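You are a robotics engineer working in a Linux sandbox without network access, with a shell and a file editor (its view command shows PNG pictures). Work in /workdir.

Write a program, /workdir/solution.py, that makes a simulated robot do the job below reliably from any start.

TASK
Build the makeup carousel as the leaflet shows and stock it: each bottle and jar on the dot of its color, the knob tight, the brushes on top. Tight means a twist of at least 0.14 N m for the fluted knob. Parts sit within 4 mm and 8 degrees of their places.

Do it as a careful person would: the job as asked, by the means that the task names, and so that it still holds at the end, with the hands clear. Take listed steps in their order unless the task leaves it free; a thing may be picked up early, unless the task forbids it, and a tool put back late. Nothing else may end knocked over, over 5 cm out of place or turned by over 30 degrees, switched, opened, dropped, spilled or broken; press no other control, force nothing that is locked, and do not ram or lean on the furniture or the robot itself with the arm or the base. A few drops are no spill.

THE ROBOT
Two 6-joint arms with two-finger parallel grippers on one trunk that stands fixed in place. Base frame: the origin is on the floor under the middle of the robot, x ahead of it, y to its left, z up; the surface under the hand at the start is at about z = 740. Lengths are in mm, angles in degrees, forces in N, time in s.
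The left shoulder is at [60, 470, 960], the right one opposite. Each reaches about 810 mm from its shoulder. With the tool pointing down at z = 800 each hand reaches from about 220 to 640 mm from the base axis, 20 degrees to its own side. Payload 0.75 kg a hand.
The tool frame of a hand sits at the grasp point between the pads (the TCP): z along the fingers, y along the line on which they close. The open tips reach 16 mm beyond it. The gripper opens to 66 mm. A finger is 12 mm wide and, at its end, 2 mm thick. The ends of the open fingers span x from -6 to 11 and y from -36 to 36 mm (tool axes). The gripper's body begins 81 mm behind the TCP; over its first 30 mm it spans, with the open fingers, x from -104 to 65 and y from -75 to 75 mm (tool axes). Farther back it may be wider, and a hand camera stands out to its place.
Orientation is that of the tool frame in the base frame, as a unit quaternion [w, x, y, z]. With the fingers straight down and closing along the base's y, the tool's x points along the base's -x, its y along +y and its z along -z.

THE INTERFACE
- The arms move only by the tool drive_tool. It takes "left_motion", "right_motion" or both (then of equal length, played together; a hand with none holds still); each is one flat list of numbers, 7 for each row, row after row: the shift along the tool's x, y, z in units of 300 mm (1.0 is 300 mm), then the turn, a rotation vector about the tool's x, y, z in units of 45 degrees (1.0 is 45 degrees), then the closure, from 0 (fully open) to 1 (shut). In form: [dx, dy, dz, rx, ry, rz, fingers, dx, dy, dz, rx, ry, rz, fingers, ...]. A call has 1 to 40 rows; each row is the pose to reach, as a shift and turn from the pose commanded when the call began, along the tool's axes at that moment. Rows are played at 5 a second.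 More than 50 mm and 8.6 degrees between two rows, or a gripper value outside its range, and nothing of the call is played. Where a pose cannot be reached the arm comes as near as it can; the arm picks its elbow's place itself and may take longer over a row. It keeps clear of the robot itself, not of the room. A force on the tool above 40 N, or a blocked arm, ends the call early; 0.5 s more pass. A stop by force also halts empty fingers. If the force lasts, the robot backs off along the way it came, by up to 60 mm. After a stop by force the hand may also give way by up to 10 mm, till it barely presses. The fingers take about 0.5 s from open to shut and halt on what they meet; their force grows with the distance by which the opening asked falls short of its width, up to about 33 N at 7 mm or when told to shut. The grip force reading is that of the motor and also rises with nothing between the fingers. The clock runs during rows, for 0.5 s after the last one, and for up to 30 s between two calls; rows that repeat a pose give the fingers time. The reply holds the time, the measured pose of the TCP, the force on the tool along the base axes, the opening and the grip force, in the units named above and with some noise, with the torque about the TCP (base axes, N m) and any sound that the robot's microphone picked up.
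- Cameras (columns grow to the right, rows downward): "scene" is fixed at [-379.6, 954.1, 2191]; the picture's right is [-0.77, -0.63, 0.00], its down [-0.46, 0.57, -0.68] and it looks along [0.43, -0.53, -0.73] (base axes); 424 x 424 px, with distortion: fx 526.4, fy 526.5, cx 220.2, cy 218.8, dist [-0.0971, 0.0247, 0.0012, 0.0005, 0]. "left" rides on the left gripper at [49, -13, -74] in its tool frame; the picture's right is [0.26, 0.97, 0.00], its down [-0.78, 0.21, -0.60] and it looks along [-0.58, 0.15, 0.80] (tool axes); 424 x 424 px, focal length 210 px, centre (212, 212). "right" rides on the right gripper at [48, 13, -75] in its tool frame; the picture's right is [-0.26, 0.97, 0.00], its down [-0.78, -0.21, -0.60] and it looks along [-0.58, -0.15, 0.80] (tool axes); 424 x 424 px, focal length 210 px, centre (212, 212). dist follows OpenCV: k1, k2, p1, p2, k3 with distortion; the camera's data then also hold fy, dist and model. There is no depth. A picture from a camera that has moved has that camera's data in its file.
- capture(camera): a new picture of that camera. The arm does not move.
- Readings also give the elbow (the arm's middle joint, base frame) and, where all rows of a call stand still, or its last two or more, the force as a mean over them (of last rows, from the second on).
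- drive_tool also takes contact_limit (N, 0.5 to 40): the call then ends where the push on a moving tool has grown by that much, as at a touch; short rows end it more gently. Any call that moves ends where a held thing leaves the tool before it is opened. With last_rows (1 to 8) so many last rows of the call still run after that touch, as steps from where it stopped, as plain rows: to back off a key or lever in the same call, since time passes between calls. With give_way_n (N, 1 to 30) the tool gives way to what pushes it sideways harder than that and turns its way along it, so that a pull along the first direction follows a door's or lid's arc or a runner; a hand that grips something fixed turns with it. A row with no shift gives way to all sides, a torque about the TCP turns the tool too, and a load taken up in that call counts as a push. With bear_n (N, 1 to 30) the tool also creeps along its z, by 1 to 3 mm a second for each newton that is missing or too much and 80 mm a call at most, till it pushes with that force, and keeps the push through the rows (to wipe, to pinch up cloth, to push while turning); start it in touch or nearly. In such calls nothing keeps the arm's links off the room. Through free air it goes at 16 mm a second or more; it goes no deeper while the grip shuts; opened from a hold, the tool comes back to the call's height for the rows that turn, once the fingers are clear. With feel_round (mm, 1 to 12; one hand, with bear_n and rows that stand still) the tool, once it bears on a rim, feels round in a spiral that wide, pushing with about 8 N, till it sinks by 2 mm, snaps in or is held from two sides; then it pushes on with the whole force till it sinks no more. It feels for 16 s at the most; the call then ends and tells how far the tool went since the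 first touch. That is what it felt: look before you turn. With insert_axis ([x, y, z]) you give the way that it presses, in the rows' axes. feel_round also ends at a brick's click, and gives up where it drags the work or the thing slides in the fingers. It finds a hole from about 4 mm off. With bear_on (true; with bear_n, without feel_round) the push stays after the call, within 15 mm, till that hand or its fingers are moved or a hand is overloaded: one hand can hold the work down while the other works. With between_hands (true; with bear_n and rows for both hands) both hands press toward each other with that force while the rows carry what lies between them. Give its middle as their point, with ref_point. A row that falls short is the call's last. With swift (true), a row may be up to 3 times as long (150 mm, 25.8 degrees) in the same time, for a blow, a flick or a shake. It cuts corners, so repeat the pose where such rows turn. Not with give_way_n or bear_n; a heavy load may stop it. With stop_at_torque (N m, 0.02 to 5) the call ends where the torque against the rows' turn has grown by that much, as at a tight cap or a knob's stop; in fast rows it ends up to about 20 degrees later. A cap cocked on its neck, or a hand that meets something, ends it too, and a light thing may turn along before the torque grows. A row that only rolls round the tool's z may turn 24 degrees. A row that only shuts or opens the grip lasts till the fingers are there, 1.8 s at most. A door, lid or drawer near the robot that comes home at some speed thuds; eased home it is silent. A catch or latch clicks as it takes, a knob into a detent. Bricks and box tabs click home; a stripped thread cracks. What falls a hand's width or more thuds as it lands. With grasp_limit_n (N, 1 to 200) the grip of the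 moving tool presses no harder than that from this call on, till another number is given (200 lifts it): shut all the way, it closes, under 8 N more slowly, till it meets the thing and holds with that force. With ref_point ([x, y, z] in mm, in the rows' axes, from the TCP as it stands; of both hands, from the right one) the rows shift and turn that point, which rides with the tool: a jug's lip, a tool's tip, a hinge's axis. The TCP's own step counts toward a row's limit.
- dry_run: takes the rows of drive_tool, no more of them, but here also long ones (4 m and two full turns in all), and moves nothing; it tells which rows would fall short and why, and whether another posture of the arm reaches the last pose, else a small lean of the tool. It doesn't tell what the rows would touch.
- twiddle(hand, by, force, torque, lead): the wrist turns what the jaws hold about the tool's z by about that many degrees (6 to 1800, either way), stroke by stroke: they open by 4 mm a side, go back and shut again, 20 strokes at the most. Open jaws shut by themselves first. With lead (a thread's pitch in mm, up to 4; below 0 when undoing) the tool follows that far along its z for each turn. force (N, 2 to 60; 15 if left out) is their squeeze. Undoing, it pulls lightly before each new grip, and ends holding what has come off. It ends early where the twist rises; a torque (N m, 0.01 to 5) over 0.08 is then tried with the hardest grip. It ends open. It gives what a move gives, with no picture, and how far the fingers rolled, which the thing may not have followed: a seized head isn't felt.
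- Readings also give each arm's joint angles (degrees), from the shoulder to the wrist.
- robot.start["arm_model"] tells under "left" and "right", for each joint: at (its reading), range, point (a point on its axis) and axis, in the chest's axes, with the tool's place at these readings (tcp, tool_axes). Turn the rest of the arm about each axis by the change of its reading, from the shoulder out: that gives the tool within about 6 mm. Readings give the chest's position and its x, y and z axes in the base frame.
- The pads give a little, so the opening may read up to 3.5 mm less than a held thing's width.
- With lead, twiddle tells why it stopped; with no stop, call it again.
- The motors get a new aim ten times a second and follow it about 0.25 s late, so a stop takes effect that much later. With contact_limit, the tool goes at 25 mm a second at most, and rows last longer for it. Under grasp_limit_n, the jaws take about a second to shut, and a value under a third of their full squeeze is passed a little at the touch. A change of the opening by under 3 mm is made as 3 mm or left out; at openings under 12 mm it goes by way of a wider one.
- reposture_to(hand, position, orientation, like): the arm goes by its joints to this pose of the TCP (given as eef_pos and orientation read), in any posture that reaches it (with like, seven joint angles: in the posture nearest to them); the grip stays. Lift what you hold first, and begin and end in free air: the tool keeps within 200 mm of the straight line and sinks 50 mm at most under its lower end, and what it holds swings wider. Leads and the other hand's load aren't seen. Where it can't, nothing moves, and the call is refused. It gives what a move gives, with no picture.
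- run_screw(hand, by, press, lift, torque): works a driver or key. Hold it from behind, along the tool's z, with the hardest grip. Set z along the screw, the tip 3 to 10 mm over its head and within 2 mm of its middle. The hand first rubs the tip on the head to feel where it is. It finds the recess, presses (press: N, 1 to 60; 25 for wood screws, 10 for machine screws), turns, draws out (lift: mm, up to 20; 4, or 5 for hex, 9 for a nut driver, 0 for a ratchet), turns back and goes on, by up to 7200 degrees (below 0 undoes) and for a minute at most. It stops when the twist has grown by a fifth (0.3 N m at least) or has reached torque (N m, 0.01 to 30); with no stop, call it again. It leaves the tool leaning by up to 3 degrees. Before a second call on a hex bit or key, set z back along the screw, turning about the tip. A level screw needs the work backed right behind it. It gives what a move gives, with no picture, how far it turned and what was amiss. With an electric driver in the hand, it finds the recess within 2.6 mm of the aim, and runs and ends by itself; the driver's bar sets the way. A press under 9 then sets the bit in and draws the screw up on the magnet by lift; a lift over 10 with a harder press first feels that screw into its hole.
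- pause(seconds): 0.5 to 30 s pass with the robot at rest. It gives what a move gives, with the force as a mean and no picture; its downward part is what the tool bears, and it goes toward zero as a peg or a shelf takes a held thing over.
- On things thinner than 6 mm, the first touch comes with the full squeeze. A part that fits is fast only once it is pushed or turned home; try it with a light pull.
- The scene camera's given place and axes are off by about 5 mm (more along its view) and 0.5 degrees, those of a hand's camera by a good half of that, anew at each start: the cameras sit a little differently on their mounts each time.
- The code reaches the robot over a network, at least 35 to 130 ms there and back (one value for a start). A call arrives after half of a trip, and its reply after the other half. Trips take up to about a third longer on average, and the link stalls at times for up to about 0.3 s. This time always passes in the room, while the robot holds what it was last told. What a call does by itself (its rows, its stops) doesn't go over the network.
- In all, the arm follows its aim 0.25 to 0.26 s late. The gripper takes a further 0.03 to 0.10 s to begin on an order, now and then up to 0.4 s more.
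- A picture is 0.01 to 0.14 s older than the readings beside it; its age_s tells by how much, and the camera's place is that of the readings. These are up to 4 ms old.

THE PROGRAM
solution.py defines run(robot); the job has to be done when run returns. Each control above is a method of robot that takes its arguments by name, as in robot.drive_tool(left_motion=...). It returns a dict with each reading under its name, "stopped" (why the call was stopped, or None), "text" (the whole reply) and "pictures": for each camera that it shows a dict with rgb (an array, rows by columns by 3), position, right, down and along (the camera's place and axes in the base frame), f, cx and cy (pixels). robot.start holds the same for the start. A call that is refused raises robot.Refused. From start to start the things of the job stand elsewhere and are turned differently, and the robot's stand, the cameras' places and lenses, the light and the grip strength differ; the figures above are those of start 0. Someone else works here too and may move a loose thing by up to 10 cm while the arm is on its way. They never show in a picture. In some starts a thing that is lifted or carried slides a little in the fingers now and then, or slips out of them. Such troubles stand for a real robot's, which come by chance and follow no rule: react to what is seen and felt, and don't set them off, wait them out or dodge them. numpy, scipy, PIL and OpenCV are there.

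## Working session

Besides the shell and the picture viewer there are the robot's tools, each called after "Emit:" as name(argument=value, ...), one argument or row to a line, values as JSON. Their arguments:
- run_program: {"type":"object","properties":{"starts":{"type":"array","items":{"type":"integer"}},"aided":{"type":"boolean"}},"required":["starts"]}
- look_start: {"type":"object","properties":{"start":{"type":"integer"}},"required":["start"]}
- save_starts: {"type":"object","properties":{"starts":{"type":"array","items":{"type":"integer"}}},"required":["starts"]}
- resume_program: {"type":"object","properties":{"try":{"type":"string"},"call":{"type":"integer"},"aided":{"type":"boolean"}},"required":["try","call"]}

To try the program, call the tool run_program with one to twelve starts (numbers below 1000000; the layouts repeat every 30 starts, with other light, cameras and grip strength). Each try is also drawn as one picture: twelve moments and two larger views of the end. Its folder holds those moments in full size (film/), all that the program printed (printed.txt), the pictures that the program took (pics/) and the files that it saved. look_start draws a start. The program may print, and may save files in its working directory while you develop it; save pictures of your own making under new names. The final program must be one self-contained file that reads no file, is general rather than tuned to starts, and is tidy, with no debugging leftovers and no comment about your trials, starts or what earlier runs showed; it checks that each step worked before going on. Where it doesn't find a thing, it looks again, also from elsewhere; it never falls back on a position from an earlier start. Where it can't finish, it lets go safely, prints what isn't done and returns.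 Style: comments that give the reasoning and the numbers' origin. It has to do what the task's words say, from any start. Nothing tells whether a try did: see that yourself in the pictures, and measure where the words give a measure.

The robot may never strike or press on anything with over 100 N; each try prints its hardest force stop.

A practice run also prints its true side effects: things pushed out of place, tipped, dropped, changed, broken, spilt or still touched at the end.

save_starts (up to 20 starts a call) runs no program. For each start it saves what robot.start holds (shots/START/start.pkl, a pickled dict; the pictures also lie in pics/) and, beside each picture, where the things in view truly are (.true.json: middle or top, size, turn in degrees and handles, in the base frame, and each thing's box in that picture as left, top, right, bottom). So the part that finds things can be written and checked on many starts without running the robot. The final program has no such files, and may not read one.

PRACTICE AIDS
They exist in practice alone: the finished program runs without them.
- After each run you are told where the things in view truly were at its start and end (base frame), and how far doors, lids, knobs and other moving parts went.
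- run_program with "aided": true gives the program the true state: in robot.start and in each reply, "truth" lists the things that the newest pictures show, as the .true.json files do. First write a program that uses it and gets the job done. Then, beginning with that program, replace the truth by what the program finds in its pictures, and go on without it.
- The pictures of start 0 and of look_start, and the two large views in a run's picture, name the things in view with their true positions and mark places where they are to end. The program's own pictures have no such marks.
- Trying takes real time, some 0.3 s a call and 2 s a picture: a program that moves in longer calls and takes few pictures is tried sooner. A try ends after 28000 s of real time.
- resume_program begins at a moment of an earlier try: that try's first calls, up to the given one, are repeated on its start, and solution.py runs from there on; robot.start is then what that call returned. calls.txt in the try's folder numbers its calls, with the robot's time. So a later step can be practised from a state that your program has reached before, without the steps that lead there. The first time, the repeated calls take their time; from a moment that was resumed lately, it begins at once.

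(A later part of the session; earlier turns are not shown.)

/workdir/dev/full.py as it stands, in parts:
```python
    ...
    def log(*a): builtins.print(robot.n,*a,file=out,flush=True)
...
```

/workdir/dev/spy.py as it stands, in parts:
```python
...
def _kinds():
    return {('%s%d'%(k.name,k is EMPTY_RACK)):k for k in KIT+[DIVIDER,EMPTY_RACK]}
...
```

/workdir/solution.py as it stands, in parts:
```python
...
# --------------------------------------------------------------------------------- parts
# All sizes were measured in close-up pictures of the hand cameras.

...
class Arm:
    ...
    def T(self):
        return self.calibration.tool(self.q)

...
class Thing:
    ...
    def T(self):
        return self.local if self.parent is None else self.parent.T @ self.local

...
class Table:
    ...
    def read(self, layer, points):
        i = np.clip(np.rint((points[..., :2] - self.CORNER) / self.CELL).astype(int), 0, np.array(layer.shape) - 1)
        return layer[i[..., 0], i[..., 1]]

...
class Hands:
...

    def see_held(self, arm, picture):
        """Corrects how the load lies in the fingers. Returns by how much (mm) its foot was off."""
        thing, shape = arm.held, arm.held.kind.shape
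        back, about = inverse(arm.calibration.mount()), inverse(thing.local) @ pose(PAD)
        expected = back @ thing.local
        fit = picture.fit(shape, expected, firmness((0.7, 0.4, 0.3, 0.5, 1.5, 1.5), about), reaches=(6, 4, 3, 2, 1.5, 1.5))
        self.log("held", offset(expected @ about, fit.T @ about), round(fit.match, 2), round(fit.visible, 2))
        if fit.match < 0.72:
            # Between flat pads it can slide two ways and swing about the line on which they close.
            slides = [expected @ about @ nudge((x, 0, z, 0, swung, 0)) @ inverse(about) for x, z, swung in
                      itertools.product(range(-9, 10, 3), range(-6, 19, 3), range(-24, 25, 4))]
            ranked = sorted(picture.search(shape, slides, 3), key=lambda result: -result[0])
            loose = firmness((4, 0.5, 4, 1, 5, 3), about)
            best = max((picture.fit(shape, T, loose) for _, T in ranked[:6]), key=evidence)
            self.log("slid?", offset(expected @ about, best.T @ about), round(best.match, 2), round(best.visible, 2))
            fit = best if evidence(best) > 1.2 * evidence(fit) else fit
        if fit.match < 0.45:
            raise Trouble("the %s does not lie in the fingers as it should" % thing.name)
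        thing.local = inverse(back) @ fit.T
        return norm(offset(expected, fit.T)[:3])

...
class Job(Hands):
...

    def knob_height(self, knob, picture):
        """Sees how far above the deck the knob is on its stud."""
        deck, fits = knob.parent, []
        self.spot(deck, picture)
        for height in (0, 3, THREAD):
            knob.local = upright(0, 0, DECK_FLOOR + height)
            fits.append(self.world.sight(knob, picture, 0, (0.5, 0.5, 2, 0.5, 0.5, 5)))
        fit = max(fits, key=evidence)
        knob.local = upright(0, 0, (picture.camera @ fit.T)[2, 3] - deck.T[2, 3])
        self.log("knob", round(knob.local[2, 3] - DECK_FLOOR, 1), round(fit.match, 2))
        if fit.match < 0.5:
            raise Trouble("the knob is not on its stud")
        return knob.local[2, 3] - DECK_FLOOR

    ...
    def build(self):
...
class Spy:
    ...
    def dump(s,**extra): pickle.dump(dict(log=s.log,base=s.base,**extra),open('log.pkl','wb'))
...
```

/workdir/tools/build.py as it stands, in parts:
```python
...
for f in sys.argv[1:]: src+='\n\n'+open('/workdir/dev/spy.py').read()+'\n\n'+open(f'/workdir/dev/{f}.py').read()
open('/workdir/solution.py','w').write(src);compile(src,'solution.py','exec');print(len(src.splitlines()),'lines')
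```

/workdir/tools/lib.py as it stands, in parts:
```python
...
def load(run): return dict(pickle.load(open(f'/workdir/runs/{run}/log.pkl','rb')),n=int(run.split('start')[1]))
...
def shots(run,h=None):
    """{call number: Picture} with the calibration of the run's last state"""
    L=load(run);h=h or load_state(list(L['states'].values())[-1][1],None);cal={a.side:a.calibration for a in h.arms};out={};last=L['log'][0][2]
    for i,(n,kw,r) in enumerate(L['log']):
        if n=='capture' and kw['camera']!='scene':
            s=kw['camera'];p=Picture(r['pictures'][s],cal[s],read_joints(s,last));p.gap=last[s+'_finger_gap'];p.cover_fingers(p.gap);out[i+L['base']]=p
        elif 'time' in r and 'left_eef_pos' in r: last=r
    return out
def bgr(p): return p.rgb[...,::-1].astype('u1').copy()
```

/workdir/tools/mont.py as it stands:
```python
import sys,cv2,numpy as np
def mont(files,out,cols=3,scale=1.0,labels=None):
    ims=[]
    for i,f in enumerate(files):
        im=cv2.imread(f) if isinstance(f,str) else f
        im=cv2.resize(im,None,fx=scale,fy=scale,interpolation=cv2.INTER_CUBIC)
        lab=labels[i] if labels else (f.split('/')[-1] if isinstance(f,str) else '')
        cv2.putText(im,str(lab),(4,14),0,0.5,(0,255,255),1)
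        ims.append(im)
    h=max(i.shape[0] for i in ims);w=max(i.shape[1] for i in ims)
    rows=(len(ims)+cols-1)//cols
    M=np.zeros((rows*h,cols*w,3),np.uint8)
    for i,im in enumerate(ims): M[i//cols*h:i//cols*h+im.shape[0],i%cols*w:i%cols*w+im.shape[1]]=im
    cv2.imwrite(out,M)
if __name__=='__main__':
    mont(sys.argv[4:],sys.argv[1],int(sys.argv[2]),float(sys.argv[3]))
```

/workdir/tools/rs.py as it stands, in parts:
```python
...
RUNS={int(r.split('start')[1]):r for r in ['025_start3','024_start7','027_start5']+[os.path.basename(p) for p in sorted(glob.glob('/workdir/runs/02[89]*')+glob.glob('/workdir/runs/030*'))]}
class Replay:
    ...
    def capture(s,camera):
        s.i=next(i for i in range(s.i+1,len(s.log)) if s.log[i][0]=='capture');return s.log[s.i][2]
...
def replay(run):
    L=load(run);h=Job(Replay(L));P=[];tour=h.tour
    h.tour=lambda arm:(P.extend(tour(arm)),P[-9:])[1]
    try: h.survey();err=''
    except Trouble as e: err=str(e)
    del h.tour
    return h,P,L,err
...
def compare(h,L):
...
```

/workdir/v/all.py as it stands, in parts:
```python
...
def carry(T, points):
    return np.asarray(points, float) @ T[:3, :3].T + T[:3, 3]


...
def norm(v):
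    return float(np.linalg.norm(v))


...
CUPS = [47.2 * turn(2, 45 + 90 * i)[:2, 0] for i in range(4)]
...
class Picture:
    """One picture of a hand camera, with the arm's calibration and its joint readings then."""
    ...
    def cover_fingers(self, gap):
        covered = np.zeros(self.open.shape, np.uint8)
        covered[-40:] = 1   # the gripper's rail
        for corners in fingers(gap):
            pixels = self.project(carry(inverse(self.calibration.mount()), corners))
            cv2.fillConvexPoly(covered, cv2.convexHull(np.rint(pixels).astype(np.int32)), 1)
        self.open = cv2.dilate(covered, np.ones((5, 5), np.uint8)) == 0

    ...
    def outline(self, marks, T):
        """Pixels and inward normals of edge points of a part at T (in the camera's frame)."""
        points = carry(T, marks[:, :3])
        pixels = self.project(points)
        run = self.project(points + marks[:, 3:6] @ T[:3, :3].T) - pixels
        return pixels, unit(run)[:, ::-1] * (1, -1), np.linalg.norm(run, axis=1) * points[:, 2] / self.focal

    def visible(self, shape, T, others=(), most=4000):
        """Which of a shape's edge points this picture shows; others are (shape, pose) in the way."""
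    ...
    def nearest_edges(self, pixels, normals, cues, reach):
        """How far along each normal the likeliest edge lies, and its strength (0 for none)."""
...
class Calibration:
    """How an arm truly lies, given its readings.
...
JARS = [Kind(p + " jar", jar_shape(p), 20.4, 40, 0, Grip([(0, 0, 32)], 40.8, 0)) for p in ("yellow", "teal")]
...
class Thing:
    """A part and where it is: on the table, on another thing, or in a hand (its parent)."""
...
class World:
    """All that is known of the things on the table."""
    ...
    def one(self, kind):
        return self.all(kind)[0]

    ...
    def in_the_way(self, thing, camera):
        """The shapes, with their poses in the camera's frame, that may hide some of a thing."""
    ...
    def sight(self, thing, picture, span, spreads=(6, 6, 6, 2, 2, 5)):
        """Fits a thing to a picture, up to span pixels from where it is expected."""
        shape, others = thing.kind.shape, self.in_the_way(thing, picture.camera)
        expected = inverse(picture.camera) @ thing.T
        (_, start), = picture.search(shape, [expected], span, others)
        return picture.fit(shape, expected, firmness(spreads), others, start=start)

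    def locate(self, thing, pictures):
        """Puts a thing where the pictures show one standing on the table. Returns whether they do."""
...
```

```bash
cd /workdir; grep -H -B3 -A4 DROPPED runs/031_*/log.txt | cut -c6-230; cat tools/jumps.py
```

```text
031_start11/log.txt-73 spot glide ring [ 0.2  -0.21  0.1   0.69] 0.84 0.72
031_start11/log.txt-78 grip 55.1 [-0.84  0.27  0.62 -0.33 -0.03  0.1 ]
031_start11/log.txt-80 SAY the glide ring slipped out of the fingers; trying again
031_start11/log.txt:80 DROPPED glide ring [330.66   9.15 847.32]
031_start11/log.txt-80 []
031_start11/log.txt-81 MARK drop1 937
031_start11/log.txt-84 spot glide ring [ 0.14  1.17 -0.02  0.11] 0.94 0.77
031_start11/log.txt-84 found glide ring [329.74   9.97] 1

031_start11/log.txt-128 spot foot [-0.56 -0.59  0.26  0.02] 0.7 0.56
031_start11/log.txt-132 grip 15.4 [-0.87 -0.88  1.99 -0.01 -0.36  0.15]
031_start11/log.txt-135 SAY the foot slipped out of the fingers; trying again
031_start11/log.txt:135 DROPPED foot [326.99  13.43 775.18]
031_start11/log.txt-135 []
031_start11/log.txt-136 MARK drop2 1040
031_start11/log.txt-141 spot foot [-0.17  3.01 -0.08  0.  ] 0.83 1.0
031_start11/log.txt-141 found foot [358.03  25.01] 1

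031_start11/log.txt-415 spot rack [-0.45 -0.68  0.03  0.05] 0.73 0.38
031_start11/log.txt-420 grip 2.9 [ 0.12 -0.57 -0.48 -0.24  0.24 -0.02]
031_start11/log.txt-422 SAY the divider slipped out of the fingers; trying again
031_start11/log.txt:422 DROPPED divider [ 523.24 -284.05  946.02]
031_start11/log.txt-422 []
031_start11/log.txt-423 MARK drop3 2067

031_start12/log.txt-234 spot yellow jar [ 0.12  0.45  0.08 -0.02] 0.92 0.67
031_start12/log.txt-241 grip 39.3 [ 0.36 -0.08 -0.39  0.43  0.49  0.03]
031_start12/log.txt-243 SAY the yellow jar slipped out of the fingers; trying again
031_start12/log.txt:243 DROPPED yellow jar [ 336.86 -402.22  873.09]
031_start12/log.txt-243 []
031_start12/log.txt-244 MARK drop1 1228
031_start12/log.txt-249 spot yellow jar [1.38 0.94 0.01 0.02] 0.85 0.67
031_start12/log.txt-249 found yellow jar [ 335.78 -402.26] 1

031_start4/log.txt-99 spot foot [ 0.08  0.18 -0.28 -0.  ] 0.81 0.52
031_start4/log.txt-103 grip 15.5 [ 0.03  0.09  0.75 -0.07  0.05 -0.42]
031_start4/log.txt-106 SAY the foot slipped out of the fingers; trying again
031_start4/log.txt:106 DROPPED foot [349.28 -40.37 774.5 ]
031_start4/log.txt-106 []
031_start4/log.txt-107 MARK drop1 991
031_start4/log.txt-111 spot foot [-2.62 -1.44 -0.21  0.02] 0.89 0.93
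031_start4/log.txt-111 found foot [351.18 -23.44] 1

031_start8/log.txt-311 spot purple lacquer [ 0.29 -0.12  0.02  0.01] 0.98 0.77
031_start8/log.txt-315 grip 16.0 [-0.41  0.31  0.59  0.07 -0.01  0.19]
031_start8/log.txt-317 SAY the purple lacquer slipped out of the fingers; trying again
031_start8/log.txt:317 DROPPED purple lacquer [ 416.36 -473.01  884.79]
031_start8/log.txt-317 []
031_start8/log.txt-318 MARK drop1 1862
031_start8/log.txt-322 spot purple lacquer [-3.59 -0.61 -0.02 -0.09] 0.95 0.79
031_start8/log.txt-322 found purple lacquer [ 420.61 -458.41] 1
"""true moves of things that no shut hand was near"""
import sys,pickle,numpy as np,glob,os
def jumps(run):
    L=pickle.load(open(f'/workdir/runs/{run}/log.pkl','rb'));last=None;prev=None
    for i,(n,kw,r) in enumerate(L['log']):
        if n=='capture' or not r.get('truth') or 'left_eef_pos' not in r: continue
        tr=r['truth']
        if last and [t['name'] for t in tr]==[t['name'] for t in last]:
            for a,b in zip(last,tr):
                d=np.subtract(b['centre'],a['centre']);dy=(b['yaw']-a['yaw']+180)%360-180
                if np.linalg.norm(d)>3 or abs(dy)>5 or abs(b.get('tilt',0)-a.get('tilt',0))>8:
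                    near=[min(np.linalg.norm(np.subtract(x[s+'_eef_pos'],t['centre'])) for x,t in((prev,a),(r,b))) for s in('left','right')]
                    shut=[max(x[s+'_grip_force'] for x in(prev,r))>5 for s in('left','right')]
                    carried=any(s and np.linalg.norm(np.subtract(r[sd+'_eef_pos'],b['centre']))<75 and np.linalg.norm(np.subtract(prev[sd+'_eef_pos'],a['centre']))<75 and abs(np.linalg.norm(np.subtract(r[sd+'_eef_pos'],b['centre']))-np.linalg.norm(np.subtract(prev[sd+'_eef_pos'],a['centre'])))<3 for s,sd in zip(shut,('left','right')))
                    if not carried: print(run,i+L.get('base',0),r['time'],a['name'],a['centre'],d,'yaw',dy,'tilt',b.get('tilt'),'near',np.round(near),shut)
        last,prev=tr,r
for run in sys.argv[1:]:
    if os.path.exists(f'/workdir/runs/{run}/log.pkl'): jumps(run)
```

```bash
cd /workdir; cat > tools/t8.py <<'E'
from lib import *
for run,k in (('031_start12',242),('031_start8',316),('031_start4',105)):
    L=load(run)
    for i in range(k-2,k+2):
        n,kw,r=L['log'][i]
        if n=='capture': continue
        side=[x for x in kw if x.endswith('motion')]
        rows=np.reshape(kw[side[0]],(-1,7)) if side else None
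        sd=side[0].split('_')[0] if side else kw.get('hand')
        print(run,i,n,r['time'],r['stopped'],r[sd+'_eef_pos'],r[sd+'_finger_gap'],r[sd+'_grip_force'],None if rows is None else (len(rows),np.round(np.linalg.norm(rows[:,:3],axis=1)*300)[:9]))
        for t in r.get('truth') or []:
            if t['name'] in ('yellow cream jar','purple nail lacquer') or ('yellow' in t['name'] and '12' in run) or ('purple' in t['name'] and 't8' in run) or ('foot' in t['name'] and 't4' in run): print('    ',t['name'],t['centre'],t['tilt'])
E
cd tools; python3 t8.py; tail -5 ../runs/031_start11/calls.txt | cut -c1-200;  tail -3 ../runs/031_start1/log.txt ../runs/031_start6/log.txt ../runs/031_start10/log.txt ../runs/031_start9/log.txt| cut -c1-200
```

```text
031_start12 240 drive_tool 514.9 None [344.6, -396.1, 780.5] 65.3 0.0 (2, array([2., 2.]))
031_start12 241 drive_tool 516.7 None [344.6, -396.0, 780.6] 39.3 32.5 (2, array([0., 0.]))
031_start12 242 drive_tool 519.2 stopped in row 6 (right hand): the held thing left the tool; the commanded pose is now the measured one [345.0, -398.8, 873.8] 0.0 25.7 (20, array([ 11.,  23.,  42.,  65.,  90., 114., 133., 146., 150.]))
031_start12 243 reposture_to 520.2 None [344.8, -398.9, 873.1] 0.0 25.4 None
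031_start8 314 drive_tool 758.7 None [412.7, -474.9, 805.0] 38.8 0.0 (8, array([ 2.,  6., 11., 17., 22., 26., 27., 27.]))
031_start8 315 drive_tool 760.1 None [412.5, -475.2, 804.8] 16.0 32.6 (2, array([0., 0.]))
031_start8 316 drive_tool 762.6 stopped in row 5 (right hand): the held thing left the tool; the commanded pose is now the measured one [410.4, -475.5, 885.0] 0.0 25.8 (20, array([ 19.,  30.,  49.,  72.,  97., 121., 140., 153., 157.]))
031_start8 317 reposture_to 763.6 None [410.4, -475.4, 883.9] 0.0 25.6 None
031_start4 103 drive_tool 246.8 None [495.8, -5.3, 777.0] 15.5 25.0 (2, array([0., 0.]))
     carousel foot [497.0, -5.0, 766.0] 0
031_start4 104 drive_tool 251.6 None [415.0, -34.5, 772.3] 15.6 25.2 (20, array([22., 21., 21., 21., 21., 21., 23., 25., 28.]))
     carousel foot [419.0, -27.0, 766.0] 0
031_start4 105 drive_tool 255.6 stopped in row 14 (right hand): the held thing left the tool; the commanded pose is now the measured one [347.2, -44.0, 774.2] 0.0 20.5 (17, array([ 7., 14., 20., 26., 32., 38., 43., 48., 52.]))
     carousel foot [351.0, -26.0, 766.0] 0
031_start4 106 reposture_to 256.6 None [346.3, -45.2, 771.5] 0.0 20.3 None
     carousel foot [351.0, -26.0, 766.0] 0tail: cannot open '../runs/031_start11/calls.txt' for reading: No such file or directory
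tail: option used in invalid context -- 3
```

```bash
cd /workdir; for s in 1 6 10 11 9; do echo == $s; ls -la --time-style=full-iso runs/031_start$s | tail -n +4 | cut -c25-; tail -n 2 runs/031_start$s/log.txt | cut -c1-200; grep MARK runs/031_start$s/log.txt | tail -n 1; done; ls -la --time-style=full-iso runs/031_start*/log.txt | cut -c25-; free -m; df -h /workdir | tail -1; cat /sys/fs/cgroup/memory.events 2>/dev/null
```

```text
== 1
t  28672 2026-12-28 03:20:16.752512577 +0000 .link
t  10438 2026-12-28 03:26:57.272524960 +0000 log.txt
t  12288 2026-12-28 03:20:16.548512571 +0000 pics
t      0 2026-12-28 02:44:38.590137320 +0000 printed.txt
t 100874 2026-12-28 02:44:38.278478700 +0000 solution.py
434 grip 3.1 [ 0.07  0.38  0.29  0.23 -0.21  0.07]
437 held [-0.33  0.05  0.03 -0.04  0.93 -0.07] 0.98 0.42
425 MARK divider1 2108
== 6
t  24576 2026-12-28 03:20:14.364512503 +0000 .link
t  11672 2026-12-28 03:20:14.368512503 +0000 log.txt
t  12288 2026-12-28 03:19:59.564512045 +0000 pics
t      0 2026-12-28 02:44:07.112906907 +0000 printed.txt
t 100874 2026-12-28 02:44:06.798476929 +0000 solution.py
434 spot rack [-0.    0.06  0.03  0.02] 0.93 0.13
440 grip 2.7 [ 0.27 -0.55  0.49  0.07  0.37 -0.05]
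429 MARK divider2 2145
== 10
t  20480 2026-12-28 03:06:23.916486826 +0000 .link
t   4991 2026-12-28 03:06:27.400486934 +0000 log.txt
t   4096 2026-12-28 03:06:23.896486826 +0000 pics
t      0 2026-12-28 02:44:22.104161067 +0000 printed.txt
t 100874 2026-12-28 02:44:21.472087135 +0000 solution.py
274 MARK turntable1 1323
274 plan yellow jar right 0.5 20
274 MARK turntable1 1323
== 11
t  28672 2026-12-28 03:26:57.280068901 +0000 .link
t  10337 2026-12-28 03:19:08.600510470 +0000 log.txt
t  12288 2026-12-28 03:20:15.836512548 +0000 pics
t      0 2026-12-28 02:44:41.140078043 +0000 printed.txt
t 100874 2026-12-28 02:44:40.824634146 +0000 solution.py
422 []
423 MARK drop3 2067
423 MARK drop3 2067
== 9
t    1088 1970-01-01 00:00:00.000000000 +0000 calls.txt
t    4096 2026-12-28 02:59:49.604474635 +0000 film
t 1070036 1970-01-01 00:00:00.000000000 +0000 film.png
t     419 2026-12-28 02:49:07.032454767 +0000 log.txt
t    4096 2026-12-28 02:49:13.768454975 +0000 pics
t       0 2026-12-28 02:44:23.680669172 +0000 printed.txt
t  100874 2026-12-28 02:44:23.298676591 +0000 solution.py
53 spot teal jar [ 4.8  -0.01  0.    0.  ] 0.09 0.67
53 SAY the teal jar is not where it was; trying again
48 MARK survey1 255
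 20403 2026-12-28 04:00:50.116587814 +0000 runs/031_start0/log.txt
 10438 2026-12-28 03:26:57.272524960 +0000 runs/031_start1/log.txt
  4991 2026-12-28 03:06:27.400486934 +0000 runs/031_start10/log.txt
 10337 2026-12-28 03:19:08.600510470 +0000 runs/031_start11/log.txt
 15736 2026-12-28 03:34:04.744538177 +0000 runs/031_start12/log.txt
 19100 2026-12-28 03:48:58.628565815 +0000 runs/031_start2/log.txt
 19456 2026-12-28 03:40:29.048550060 +0000 runs/031_start24/log.txt
 20273 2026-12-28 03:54:08.436575394 +0000 runs/031_start26/log.txt
 17973 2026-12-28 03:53:34.992574360 +0000 runs/031_start4/log.txt
 11672 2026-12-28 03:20:14.368512503 +0000 runs/031_start6/log.txt
 21518 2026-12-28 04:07:14.528599699 +0000 runs/031_start8/log.txt
   419 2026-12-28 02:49:07.032454767 +0000 runs/031_start9/log.txt
               total        used        free      shared  buff/cache   available
Mem:            3984         352        3091          13         768        3631
Swap:              0           0           0
/dev/vda        252G  4.2G   78G   6% /
```

```bash
dmesg 2>/dev/null | grep -iE "oom|killed process" | tail -6 | cut -c1-220; cd /workdir; cat tools/rs.py; du -sh runs; ls -la runs/031_start0/log.pkl
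```

```text
"""replays the survey of a logged run offline; caches the Job"""
from lib import *
import os
RUNS={int(r.split('start')[1]):r for r in ['025_start3','024_start7','027_start5']+[os.path.basename(p) for p in sorted(glob.glob('/workdir/runs/02[89]*')+glob.glob('/workdir/runs/030*'))]}
class Replay:
    Refused=KeyError
    def __init__(s,L): s.log=L['log'];s.start=s.log[0][2];s.i=0
    def capture(s,camera):
        s.i=next(i for i in range(s.i+1,len(s.log)) if s.log[i][0]=='capture');return s.log[s.i][2]
    def drive_tool(s,**kw):
        nxt=next((i for i in range(s.i+1,len(s.log)) if s.log[i][0]=='capture'),len(s.log))
        side='left' if 'left_motion' in kw else 'right'
        ok=[i for i in range(s.i+1,nxt) if side+'_motion' in s.log[i][1]]
        return s.log[ok[-1]][2] if ok else s.log[max(i for i in range(s.i+1) if s.log[i][0]!='capture')][2]
Hands.log=lambda s,*a:None
Hands.mark=lambda s,*a:None
def replay(run):
    L=load(run);h=Job(Replay(L));P=[];tour=h.tour
    h.tour=lambda arm:(P.extend(tour(arm)),P[-9:])[1]
    try: h.survey();err=''
    except Trouble as e: err=str(e)
    del h.tour
    return h,P,L,err
NAMES={'foot':'carousel foot','ring':'glide ring','turntable':'big turntable','deck':'top deck','column':'grooved column','perfume':'perfume bottle','jar':'balm jar','lacquer':'nail lacquer','foundation':'foundation bottle','brush':'kabuki brush','divider':'divider'}
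def compare(h,L):
    tr=[]
    for n,kw,r in L['log'][:49]: tr+=r.get('truth') or []
    A=[];B=[];N=[];un=[]
    for t in h.world.things:
        c=[x for x in tr if x['name']==NAMES.get(t.name.split()[-1])]
        if c:
            b=min(c,key=lambda x:norm(x['centre'][:2]-t.spot))
            if norm(b['centre'][:2]-t.spot)<30: A.append(t.spot);B.append(b['centre'][:2]);N.append((t,b));continue
        if t.kind not in(EMPTY_RACK,KNOB): un.append((t.name,t.spot.round()))
    A=np.array(A);B=np.array(B);a=A-A.mean(0);b=B-B.mean(0);th=np.degrees(np.arctan2((a[:,0]*b[:,1]-a[:,1]*b[:,0]).sum(),(a*b).sum()));res=np.linalg.norm(a@turn(2,th)[:2,:2].T-b,axis=1)
    yaw=[(t.name,round(wrap(yaw_of(t.T)+th-b['yaw'],min(t.kind.period,90)))) for t,b in N if t.kind.period]
    return 'shift',(B-A).mean(0),round(th,1),'max',res.max().round(1),N[res.argmax()][0].name,'yaw',[y for y in yaw if abs(y[1])>2],un
if __name__=='__main__':
    for n in map(int,sys.argv[1:]):
        t0=time.time();h,P,L,err=replay(RUNS.get(n) or os.path.basename(glob.glob('/workdir/runs/*_start%d'%n)[-1]));print(n,err,*compare(h,L),round(time.time()-t0),flush=True)
        if not err: open('/workdir/v/sv%d.pkl'%n,'wb').write(save_state(h,h.arms[0].robot))
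2.6G	runs
-rw-r--r-- 1 agent agent 96379893 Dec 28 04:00 runs/031_start0/log.pkl
```

```bash
cd /workdir/tools; OMP_NUM_THREADS=1 /usr/bin/time -v python3 rs.py 9 2>&1 | grep -E "shift|Maximum res|Elapsed|User"; cat > t8.py <<'E'
import resource
def m(s): print(s,resource.getrusage(0).ru_maxrss//1024,'MB')
m('start')
from lib import *
m('import')
import rs
L=load(rs.RUNS[9]);m('load')
E
python3 t8.py
```

```text
start 10 MB
import 91 MB
load 103 MB
```

```bash
cd /workdir/tools; cat > t8.py <<'E'
import resource
def m(s): print(s,resource.getrusage(0).ru_maxrss//1024,'MB',round(time.process_time()))
from lib import *
import rs
m('import')
h,P,L,err=rs.replay(rs.RUNS[9]);m('survey')
print(*rs.compare(h,L))
t=h.world.one(rs.JARS[1]);h.world.locate(t,P[:1]);m('locate')
E
OMP_NUM_THREADS=1 python3 t8.py
```

```text
import 91 MB 0
survey 352 MB 27
shift [-2.63 -2.94] -0.4 max 1.1 deck yaw [] [('brush', array([264., 643.])), ('brush', array([253., 507.])), ('brush', array([253., 403.]))]
locate 352 MB 27
```

```bash
cd /workdir; ls runs/031_start11/pics | tail -3; grep -B2 "not where" runs/031_start{24,26,4}/log.txt | cut -c6-120; cat > tools/t8.py <<'E'
from lib import *
ims=[]
for run,ks in (('031_start24',None),('031_start26',(92,)),('031_start4',(338,)),('031_start2',(651,664))):
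    P=shots(run)
    if ks is None: ks=[int(l.split()[0]) for l in open(f'/workdir/runs/{run}/log.txt') if 'deck is not' in l][:1]
    for k in ks: ims.append(cv2.resize(bgr(P[k]),None,fx=1.5,fy=1.5,interpolation=cv2.INTER_CUBIC))
f=sorted(glob.glob('/workdir/runs/031_start11/pics/*scene.png'))[-1];im=cv2.imread(f)
ims.append(cv2.resize(im[90:302,190:402],(636,636),interpolation=cv2.INTER_CUBIC))
cv2.imwrite('/workdir/v/a.png',np.vstack([np.hstack(ims[:3]),np.hstack(ims[3:])]))
E
cd tools; python3 t8.py
```

```text
510_right.png
513_right.json
513_right.png
031_start24/log.txt-94 spot foot [ 0.25 -0.14 -0.16  0.  ] 0.81 0.93
031_start24/log.txt-96 spot foot [ 0.95 -4.01 -0.   -0.  ] 0.07 0.59
031_start24/log.txt:96 SAY the foot is not where it was; trying again

031_start24/log.txt-124 spot glide ring [ 0.1   0.81 -0.07 -0.39] 0.96 0.73
031_start24/log.txt-126 spot glide ring [ 0.69 -0.36 -0.24 -2.04] 0.59 0.72
031_start24/log.txt:126 SAY the glide ring is not where it was; trying again

031_start24/log.txt-632 spot deck [ 0.41 -0.42  0.11 -1.54] 0.61 0.57
031_start24/log.txt-634 spot deck [ 0.6  -0.8   0.21  7.51] 0.54 0.44
031_start24/log.txt:634 SAY the deck is not where it was; trying again

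031_start24/log.txt-636 plan deck right 0.0 0
031_start24/log.txt-638 spot deck [ 0.35 -1.14  0.08  2.27] 0.6 0.58
031_start24/log.txt:638 SAY the deck is not where it was; trying again

031_start24/log.txt-642 spot deck [ 1.55 -0.45  0.1  -0.65] 0.63 0.58
031_start24/log.txt-644 spot deck [ 0.47 -0.88  0.14  5.15] 0.52 0.43
031_start24/log.txt:644 SAY the deck is not where it was; trying again

031_start24/log.txt-648 spot deck [ 1.22 -0.99  0.1   0.3 ] 0.62 0.57
031_start24/log.txt-650 spot deck [-0.44 -0.66  0.15  0.21] 0.57 0.4
031_start24/log.txt:650 SAY the deck is not where it was; trying again

031_start24/log.txt-654 spot deck [ 1.03 -0.84  0.15 -3.6 ] 0.63 0.55
031_start24/log.txt-656 spot deck [ 1.01 -0.79  0.11  4.09] 0.54 0.44
031_start24/log.txt:656 SAY the deck is not where it was; trying again

031_start26/log.txt-90 spot glide ring [ 0.68  0.45 -0.06 -0.38] 0.87 0.73
031_start26/log.txt-92 spot glide ring [ 0.24 -0.44 -0.12 -0.28] 0.58 0.73
031_start26/log.txt:92 SAY the glide ring is not where it was; trying again

031_start26/log.txt-96 spot glide ring [ 1.04  0.17 -0.05 -0.23] 0.87 0.74
031_start26/log.txt-98 spot glide ring [-0.15 -0.85 -0.17 -0.5 ] 0.59 0.73
031_start26/log.txt:98 SAY the glide ring is not where it was; trying again

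031_start26/log.txt-143 spot glide ring [1.36 1.01 0.03 0.04] 0.9 0.74
031_start26/log.txt-145 spot glide ring [-0.05 -4.97  0.   -0.  ] 0.01 0.73
031_start26/log.txt:145 SAY the glide ring is not where it was; trying again

031_start4/log.txt-336 spot brown foundation [-0.43 -0.14 -0.08 -2.06] 0.67 0.75
031_start4/log.txt-338 spot brown foundation [ 0.81 -0.81 -0.06 -0.57] 0.55 0.75
031_start4/log.txt:338 SAY the brown foundation is not where it was; trying again
```

View /workdir/v/a.png

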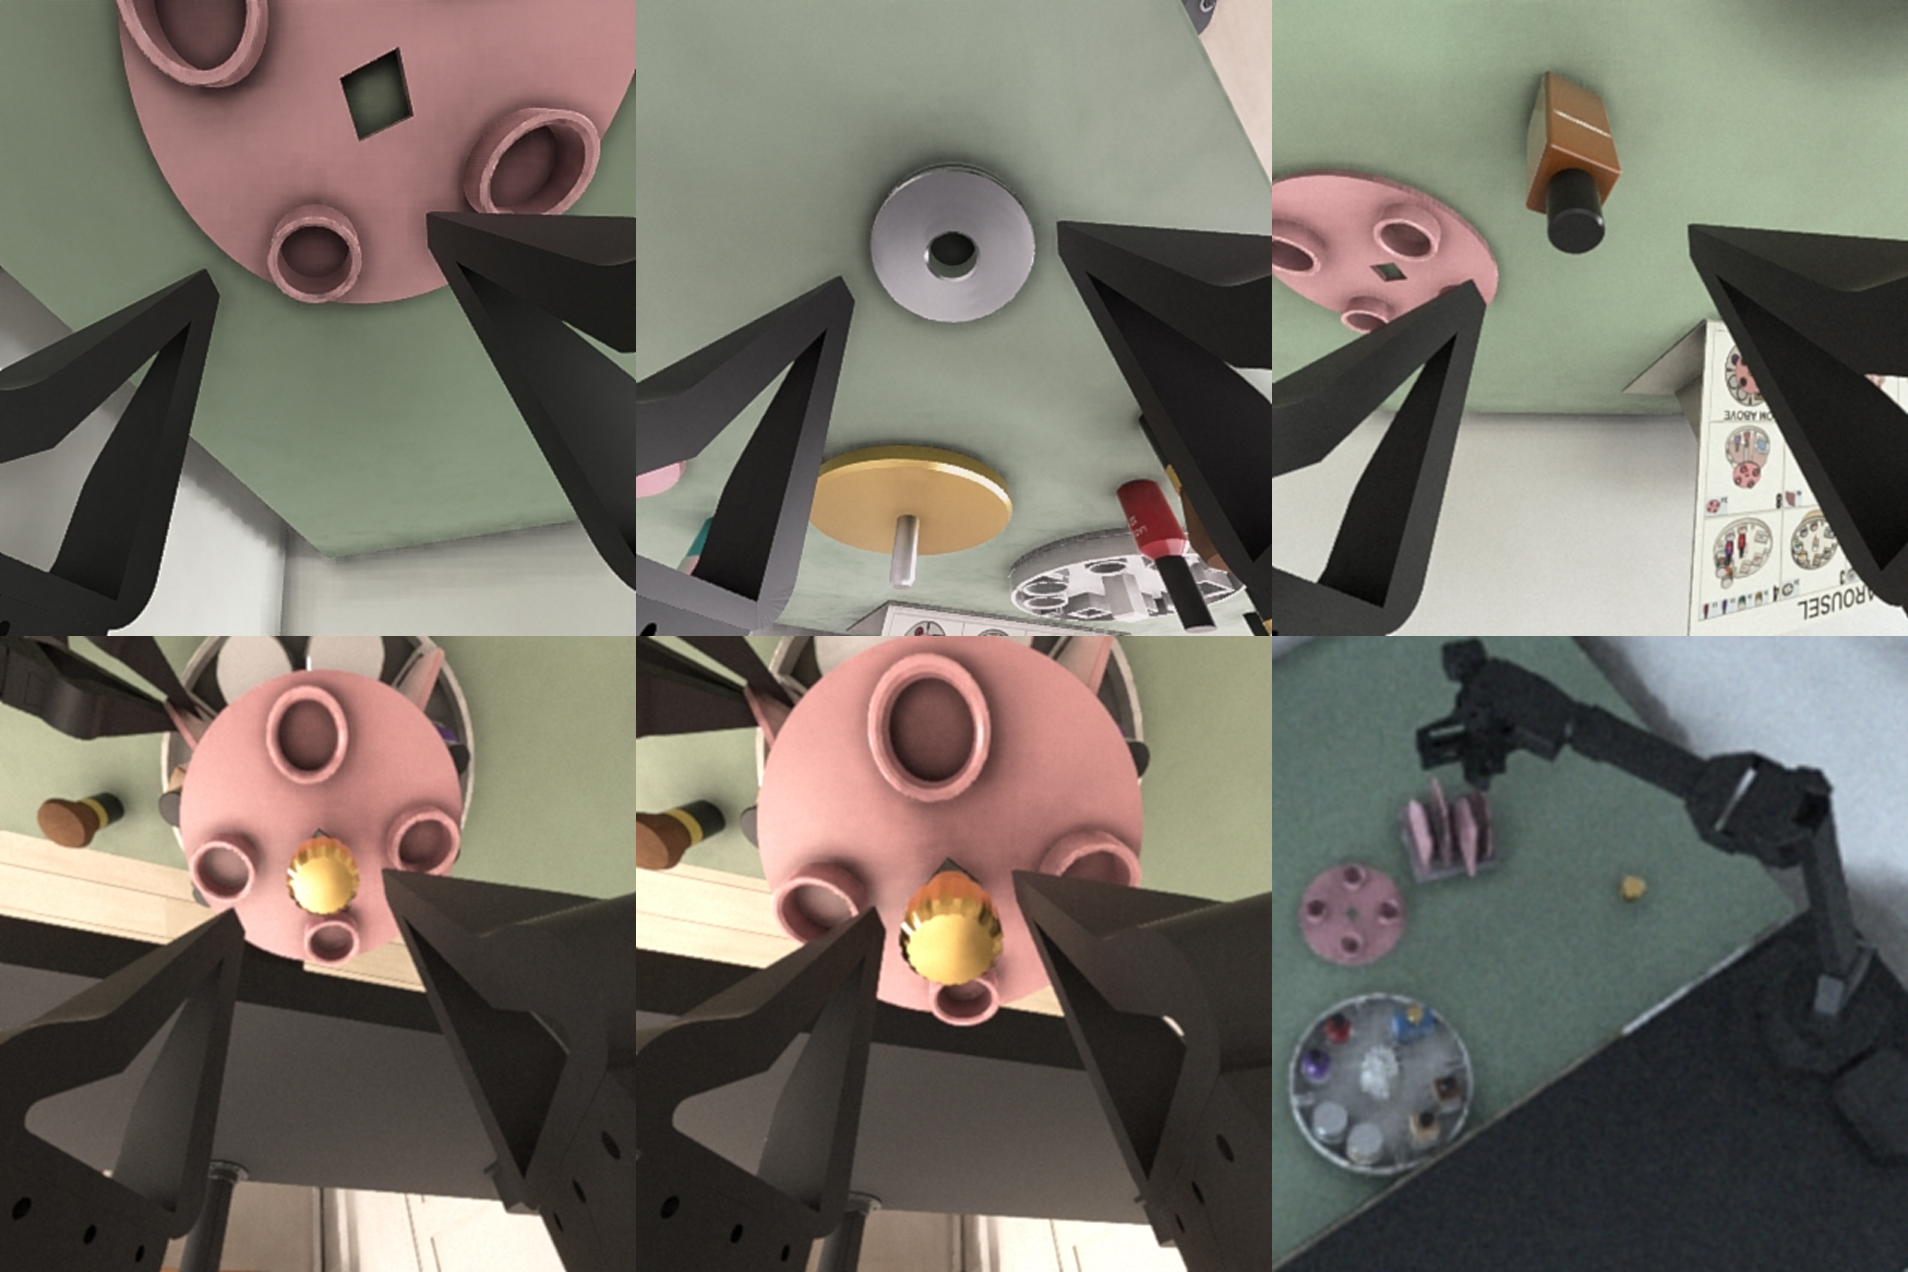

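```bash
cd /workdir; cat > tools/rec.py <<'E'
"""replays a logged run with its own solution.py and records the inputs of spot / see_held / knob_height / check_seated"""
import sys,pickle,os,builtins,numpy as np
run=sys.argv[1];d=f'/workdir/runs/{run}'
src=open(d+'/solution.py').read();G={'__name__':'sol'};exec(compile(src,'sol','exec'),G)
L=pickle.load(open(d+'/log.pkl','rb'))['log']
class R:
    Refused=KeyError;start=L[0][2];i=0
    def __getattr__(s,name):
        def call(**kw):
            R.i+=1
            if R.i>=len(L) or L[R.i][0]!=name: raise SystemError((R.i,name))
            return L[R.i][2]
        return call
H=G['Hands'];J=G['Job'];robot=R();out=[];G['print']=lambda *a:None
H.log=H.mark=lambda *a:None
H.seen=lambda s,arm:robot.capture(camera='scene')
def snap(s,what,thing,picture,**k):
    ts=s.world.things;side=picture.calibration.side;arm=[a for a in s.arms if a.side==side][0]
    k.update(what=what,call=R.i,i=ts.index(thing),side=side,q=picture.q,gap=arm.gap,cal=picture.calibration.values.copy(),pic=next(j for j in range(R.i,0,-1) if L[j][0]=='capture' and L[j][2]['pictures'].get(side) is picture.data),
      things=[(t.name+str(int(t.kind is G['EMPTY_RACK'])),t.T.copy(),t.parent is arm) for t in ts],data={k:picture.data[k] for k in('rgb','f','cx','cy')})
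    out.append(k)
for cls,name,f in ((H,'spot',lambda s,t,p,span=3:snap(s,'spot',t,p,span=span)),(H,'see_held',lambda s,a,p:snap(s,'held',a.held,p)),(J,'knob_height',lambda s,t,p:snap(s,'knob',t,p))):
    def wrap(old,f):
        def new(s,*a): f(s,*a);return old(s,*a)
        return new
    setattr(cls,name,wrap(getattr(cls,name),f))
try: J(robot).build()
except Exception as e: print(run,repr(e)[:80])
for k in out:
    for j in range(k['pic'],0,-1):
        if L[j][2].get('truth'): k['truth']=L[j][2]['truth'];break
print(run,R.i,len(L),len(out));pickle.dump(out,open(f'/workdir/v/rec_{run}.pkl','wb'))
E
cd tools; time (for s in 0 2 4 8 12 24 26; do echo 031_start$s; done | OMP_NUM_THREADS=1 xargs -P2 -n1 python3 rec.py)
```

```text
031_start2 Trouble('the knob is not on its stud')
031_start2 670 671 153
031_start0 811 812 182
031_start4 Trouble('the right wrist was stopped')
031_start4 691 692 150
031_start8 899 900 191
031_start12 Trouble('the divider does not lie in the fingers as it should')
031_start12 541 542 132
031_start24 Trouble('the deck would not go into its place')
031_start24 658 659 172
031_start26 808 809 192
real	3m48.503s
user	7m15.684s
sys	0m1.477s
```

```bash
cd /workdir; cat > tools/bench.py <<'E'
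from lib import *
def records(what=None,runs='*'):
    for f in sorted(glob.glob(f'/workdir/v/rec_{runs}.pkl')):
        for k in pickle.load(open(f,'rb')):
            if what and k['what'] not in what: continue
            k['run']=f.split('rec_')[1][:-4];k['name']=k['things'][k['i']][0][:-1];yield k
def setup(k):
    c=Calibration(k['side']);c.values=k['cal'];p=Picture(k['data'],c,k['q']);p.cover_fingers(k['gap'])
    w=World();K=_kinds();w.things=[Thing(K[n],T) for n,T,_ in k['things']];return w,w.things[k['i']],p
E
cat > tools/t8.py <<'E'
from bench import *
S=collections.defaultdict(lambda:collections.defaultdict(list));M=collections.defaultdict(list)
for k in records(['spot']):
    w,t,p=setup(k);n=t.name.split()[-1]
    if n=='turntable' and k['call']%3: continue
    f=w.sight(t,p,k['span'],(6,6,.5,.3,.3,4));d=norm(f.T[:3,3]);M[n].append((d,f.match))
    if f.match<.45 or d>200: continue
    m,s=p.visible(t.kind.shape,f.T,w.in_the_way(t,p.camera));m=m[s];px,nr,_=p.outline(m,f.T);g,st=p.nearest_edges(px,nr,m[:,6:],3);z=carry(f.T,m[:,:3])[:,2]
    for a,gg,ss,zz in zip(m,g,st,z):
        r=np.hypot(*a[:2])
        if n=='deck' and r<64 and r>20: r=min(norm(a[:2]-c) for c in CUPS)
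        flat=abs(a[5])<.1
        if n in('perfume','foundation','column','rack') and r>10: r=99
        if n=='turntable' and r<109: r=0
        S[n][(round(r*2)/2 if flat or n!='brush' else 0,round(a[2],1) if flat else 'side%d'%(a[2]//30))].append((gg*zz/p.focal if ss>0 else np.nan,ss,abs(gg)<.9 and ss>0))
for n in S:
    a=np.array(M[n]);print(n,'near',np.percentile(a[a[:,0]<170,1],[0,10,50]) if (a[:,0]<170).any() else '','far',np.percentile(a[a[:,0]>=170,1],[0,10,50]) if (a[:,0]>=170).any() else '')
    tot=sum(map(len,S[n].values()))
    for key,v in sorted(S[n].items(),key=str):
        v=np.array(v,float)
        if len(v)>.025*tot: print('   ',key,'share %.2f found %.2f hit %.2f off %.2f iqr %.2f str %d'%(len(v)/tot,np.isfinite(v[:,0]).mean(),v[:,2].mean(),np.nanmedian(v[:,0]),np.subtract(*np.nanpercentile(v[:,0],[75,25])),np.median(v[:,1])))
E
cd tools; OMP_NUM_THREADS=1 python3 t8.py | sed 's/np.float64//g'
```

```text
Traceback (most recent call last):
  File "/workdir/tools/t8.py", line 4, in <module>
    w,t,p=setup(k);n=t.name.split()[-1]
          ~~~~~^^^
  File "/workdir/tools/bench.py", line 9, in setup
    w=World();K=_kinds();w.things=[Thing(K[n],T) for n,T,_ in k['things']];return w,w.things[k['i']],p
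                ^^^^^^
NameError: name '_kinds' is not defined
```

```bash
cd /workdir/tools; sed -i 's/^from lib import \*/from lib import *\nfrom lib import _kinds/' bench.py; OMP_NUM_THREADS=1 python3 t8.py | sed 's/np.float64//g'
```

```text
jar near [0.06 0.8  0.91] far [0.73 0.73 0.85]
    (20.0, 'side0') share 0.18 found 0.89 hit 0.81 off -0.05 iqr 0.18 str 30
    (20.0, 'side1') share 0.06 found 0.99 hit 0.71 off 0.07 iqr 0.63 str 51
    (20.0, (28.5)) share 0.15 found 1.00 hit 0.89 off -0.10 iqr 0.19 str 19
    (20.0, (3.0)) share 0.19 found 1.00 hit 0.98 off 0.06 iqr 0.16 str 27
    (20.0, (40.0)) share 0.42 found 1.00 hit 0.87 off -0.05 iqr 0.27 str 65
knob near [0.84 0.86 0.88] far [0.69 0.79 0.88]
    (12.0, (36.7)) share 0.48 found 0.98 hit 0.87 off 0.02 iqr 0.31 str 27
    (15.0, 'side0') share 0.11 found 0.99 hit 0.87 off 0.07 iqr 0.33 str 20
    (15.0, 'side1') share 0.06 found 1.00 hit 0.93 off -0.02 iqr 0.23 str 19
    (15.0, (20.7)) share 0.28 found 1.00 hit 0.90 off 0.01 iqr 0.47 str 17
    (8.5, (0.0)) share 0.06 found 1.00 hit 0.92 off 0.08 iqr 0.34 str 15
foot near [0.   0.   0.76] far [0.   0.   0.79]
    (5.5, (52.0)) share 0.05 found 0.99 hit 0.83 off -0.08 iqr 0.25 str 25
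    (72.5, (14.0)) share 0.53 found 0.99 hit 0.93 off 0.02 iqr 0.14 str 41
    (75.0, (10.0)) share 0.34 found 1.00 hit 0.47 off 0.09 iqr 1.03 str 42
    (8.0, 'side0') share 0.03 found 0.99 hit 0.93 off -0.02 iqr 0.26 str 21
    (8.0, 'side1') share 0.05 found 0.95 hit 0.86 off -0.02 iqr 0.26 str 18
ring near [0.01 0.76 0.85] far [0.87 0.89 0.93]
    (28.0, 'side0') share 0.07 found 1.00 hit 0.86 off 0.09 iqr 0.28 str 64
    (28.0, (0.0)) share 0.20 found 1.00 hit 0.56 off 0.33 iqr 0.67 str 26
    (28.0, (12.0)) share 0.56 found 1.00 hit 0.94 off -0.02 iqr 0.19 str 58
    (8.5, (12.0)) share 0.17 found 1.00 hit 0.74 off -0.04 iqr 0.66 str 72
turntable near [0.19 0.56 0.79] far [0.51 0.65 0.75]
    (0.0, (18.0)) share 0.15 found 0.98 hit 0.66 off 0.02 iqr 0.77 str 71
    (0.0, (19.0)) share 0.31 found 0.96 hit 0.80 off -0.04 iqr 0.39 str 61
    (0.0, (20.3)) share 0.12 found 0.93 hit 0.72 off 0.09 iqr 0.41 str 68
    (0.0, (36.2)) share 0.04 found 0.96 hit 0.75 off -0.06 iqr 0.32 str 25
    (0.0, (5.3)) share 0.06 found 0.96 hit 0.90 off -0.04 iqr 0.20 str 46
    (109.0, (20.2)) share 0.14 found 0.96 hit 0.89 off 0.06 iqr 0.21 str 89
    (113.0, (20.2)) share 0.16 found 0.99 hit 0.93 off 0.07 iqr 0.19 str 72
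lacquer near [0.85 0.87 0.92] far [0.76 0.89 0.94]
    (15.0, 'side0') share 0.17 found 1.00 hit 0.94 off -0.17 iqr 0.19 str 29
    (15.0, 'side1') share 0.05 found 1.00 hit 0.88 off 0.10 iqr 0.45 str 26
    (15.0, (1.0)) share 0.13 found 1.00 hit 0.96 off 0.04 iqr 0.30 str 15
    (15.0, (37.0)) share 0.22 found 1.00 hit 0.98 off 0.03 iqr 0.20 str 24
    (8.0, 'side1') share 0.12 found 1.00 hit 0.93 off -0.13 iqr 0.33 str 31
    (8.0, 'side2') share 0.08 found 1.00 hit 0.81 off 0.23 iqr 0.31 str 53
    (8.0, (41.7)) share 0.08 found 1.00 hit 0.84 off -0.32 iqr 0.32 str 38
    (8.0, (74.0)) share 0.15 found 0.97 hit 0.91 off 0.09 iqr 0.16 str 55
perfume near  far [0.69 0.78 0.83]
    (9.0, 'side2') share 0.09 found 1.00 hit 0.68 off -0.04 iqr 0.51 str 40
    (9.0, (79.0)) share 0.13 found 1.00 hit 0.69 off -0.10 iqr 0.49 str 41
    (99.0, 'side0') share 0.18 found 1.00 hit 0.84 off 0.02 iqr 0.38 str 35
    (99.0, 'side1') share 0.17 found 1.00 hit 0.71 off 0.02 iqr 0.37 str 36
    (99.0, (1.0)) share 0.14 found 1.00 hit 0.91 off -0.09 iqr 0.28 str 40
    (99.0, (55.0)) share 0.27 found 1.00 hit 0.75 off 0.01 iqr 0.46 str 24
foundation near [0.7 0.7 0.7] far [0.61 0.72 0.87]
    (9.0, 'side2') share 0.12 found 1.00 hit 0.66 off 0.17 iqr 0.64 str 37
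    (9.0, (83.0)) share 0.15 found 0.99 hit 0.73 off -0.05 iqr 0.41 str 66
    (99.0, 'side0') share 0.20 found 1.00 hit 0.93 off -0.01 iqr 0.31 str 19
    (99.0, 'side1') share 0.21 found 1.00 hit 0.85 off 0.03 iqr 0.29 str 22
    (99.0, (1.0)) share 0.12 found 1.00 hit 0.84 off -0.07 iqr 0.46 str 27
    (99.0, (59.4)) share 0.20 found 0.97 hit 0.68 off 0.02 iqr 0.65 str 32
rack near  far [0.59 0.8  0.92]
    (99.0, (19.8)) share 1.00 found 1.00 hit 0.94 off -0.03 iqr 0.13 str 49
deck near [0.48 0.6  0.66] far [0.38 0.59 0.68]
    (12.5, (20.3)) share 0.26 found 0.99 hit 0.51 off 0.01 iqr 0.97 str 62
    (15.0, (20.3)) share 0.31 found 0.99 hit 0.52 off 0.10 iqr 0.90 str 44
    (15.5, 'side0') share 0.07 found 0.88 hit 0.40 off 0.02 iqr 1.26 str 28
    (69.5, (7.5)) share 0.30 found 1.00 hit 0.89 off 0.06 iqr 0.26 str 36
brush near [0.77 0.83 0.87] far [0.82 0.87 0.91]
    (0, 'side0') share 0.16 found 0.98 hit 0.78 off 0.10 iqr 0.56 str 18
    (0, 'side1') share 0.14 found 1.00 hit 0.71 off 0.21 iqr 0.44 str 39
    (0, 'side2') share 0.05 found 1.00 hit 1.00 off 0.01 iqr 0.13 str 46
    (11.5, (1.2)) share 0.10 found 1.00 hit 0.89 off 0.02 iqr 0.25 str 20
    (12.0, (30.7)) share 0.10 found 1.00 hit 0.86 off 0.02 iqr 0.14 str 29
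    (12.0, (41.3)) share 0.08 found 1.00 hit 1.00 off 0.05 iqr 0.10 str 39
    (15.0, (68.5)) share 0.26 found 0.96 hit 0.89 off 0.02 iqr 0.18 str 26
    (17.5, (61.5)) share 0.09 found 1.00 hit 0.99 off 0.02 iqr 0.09 str 53
```

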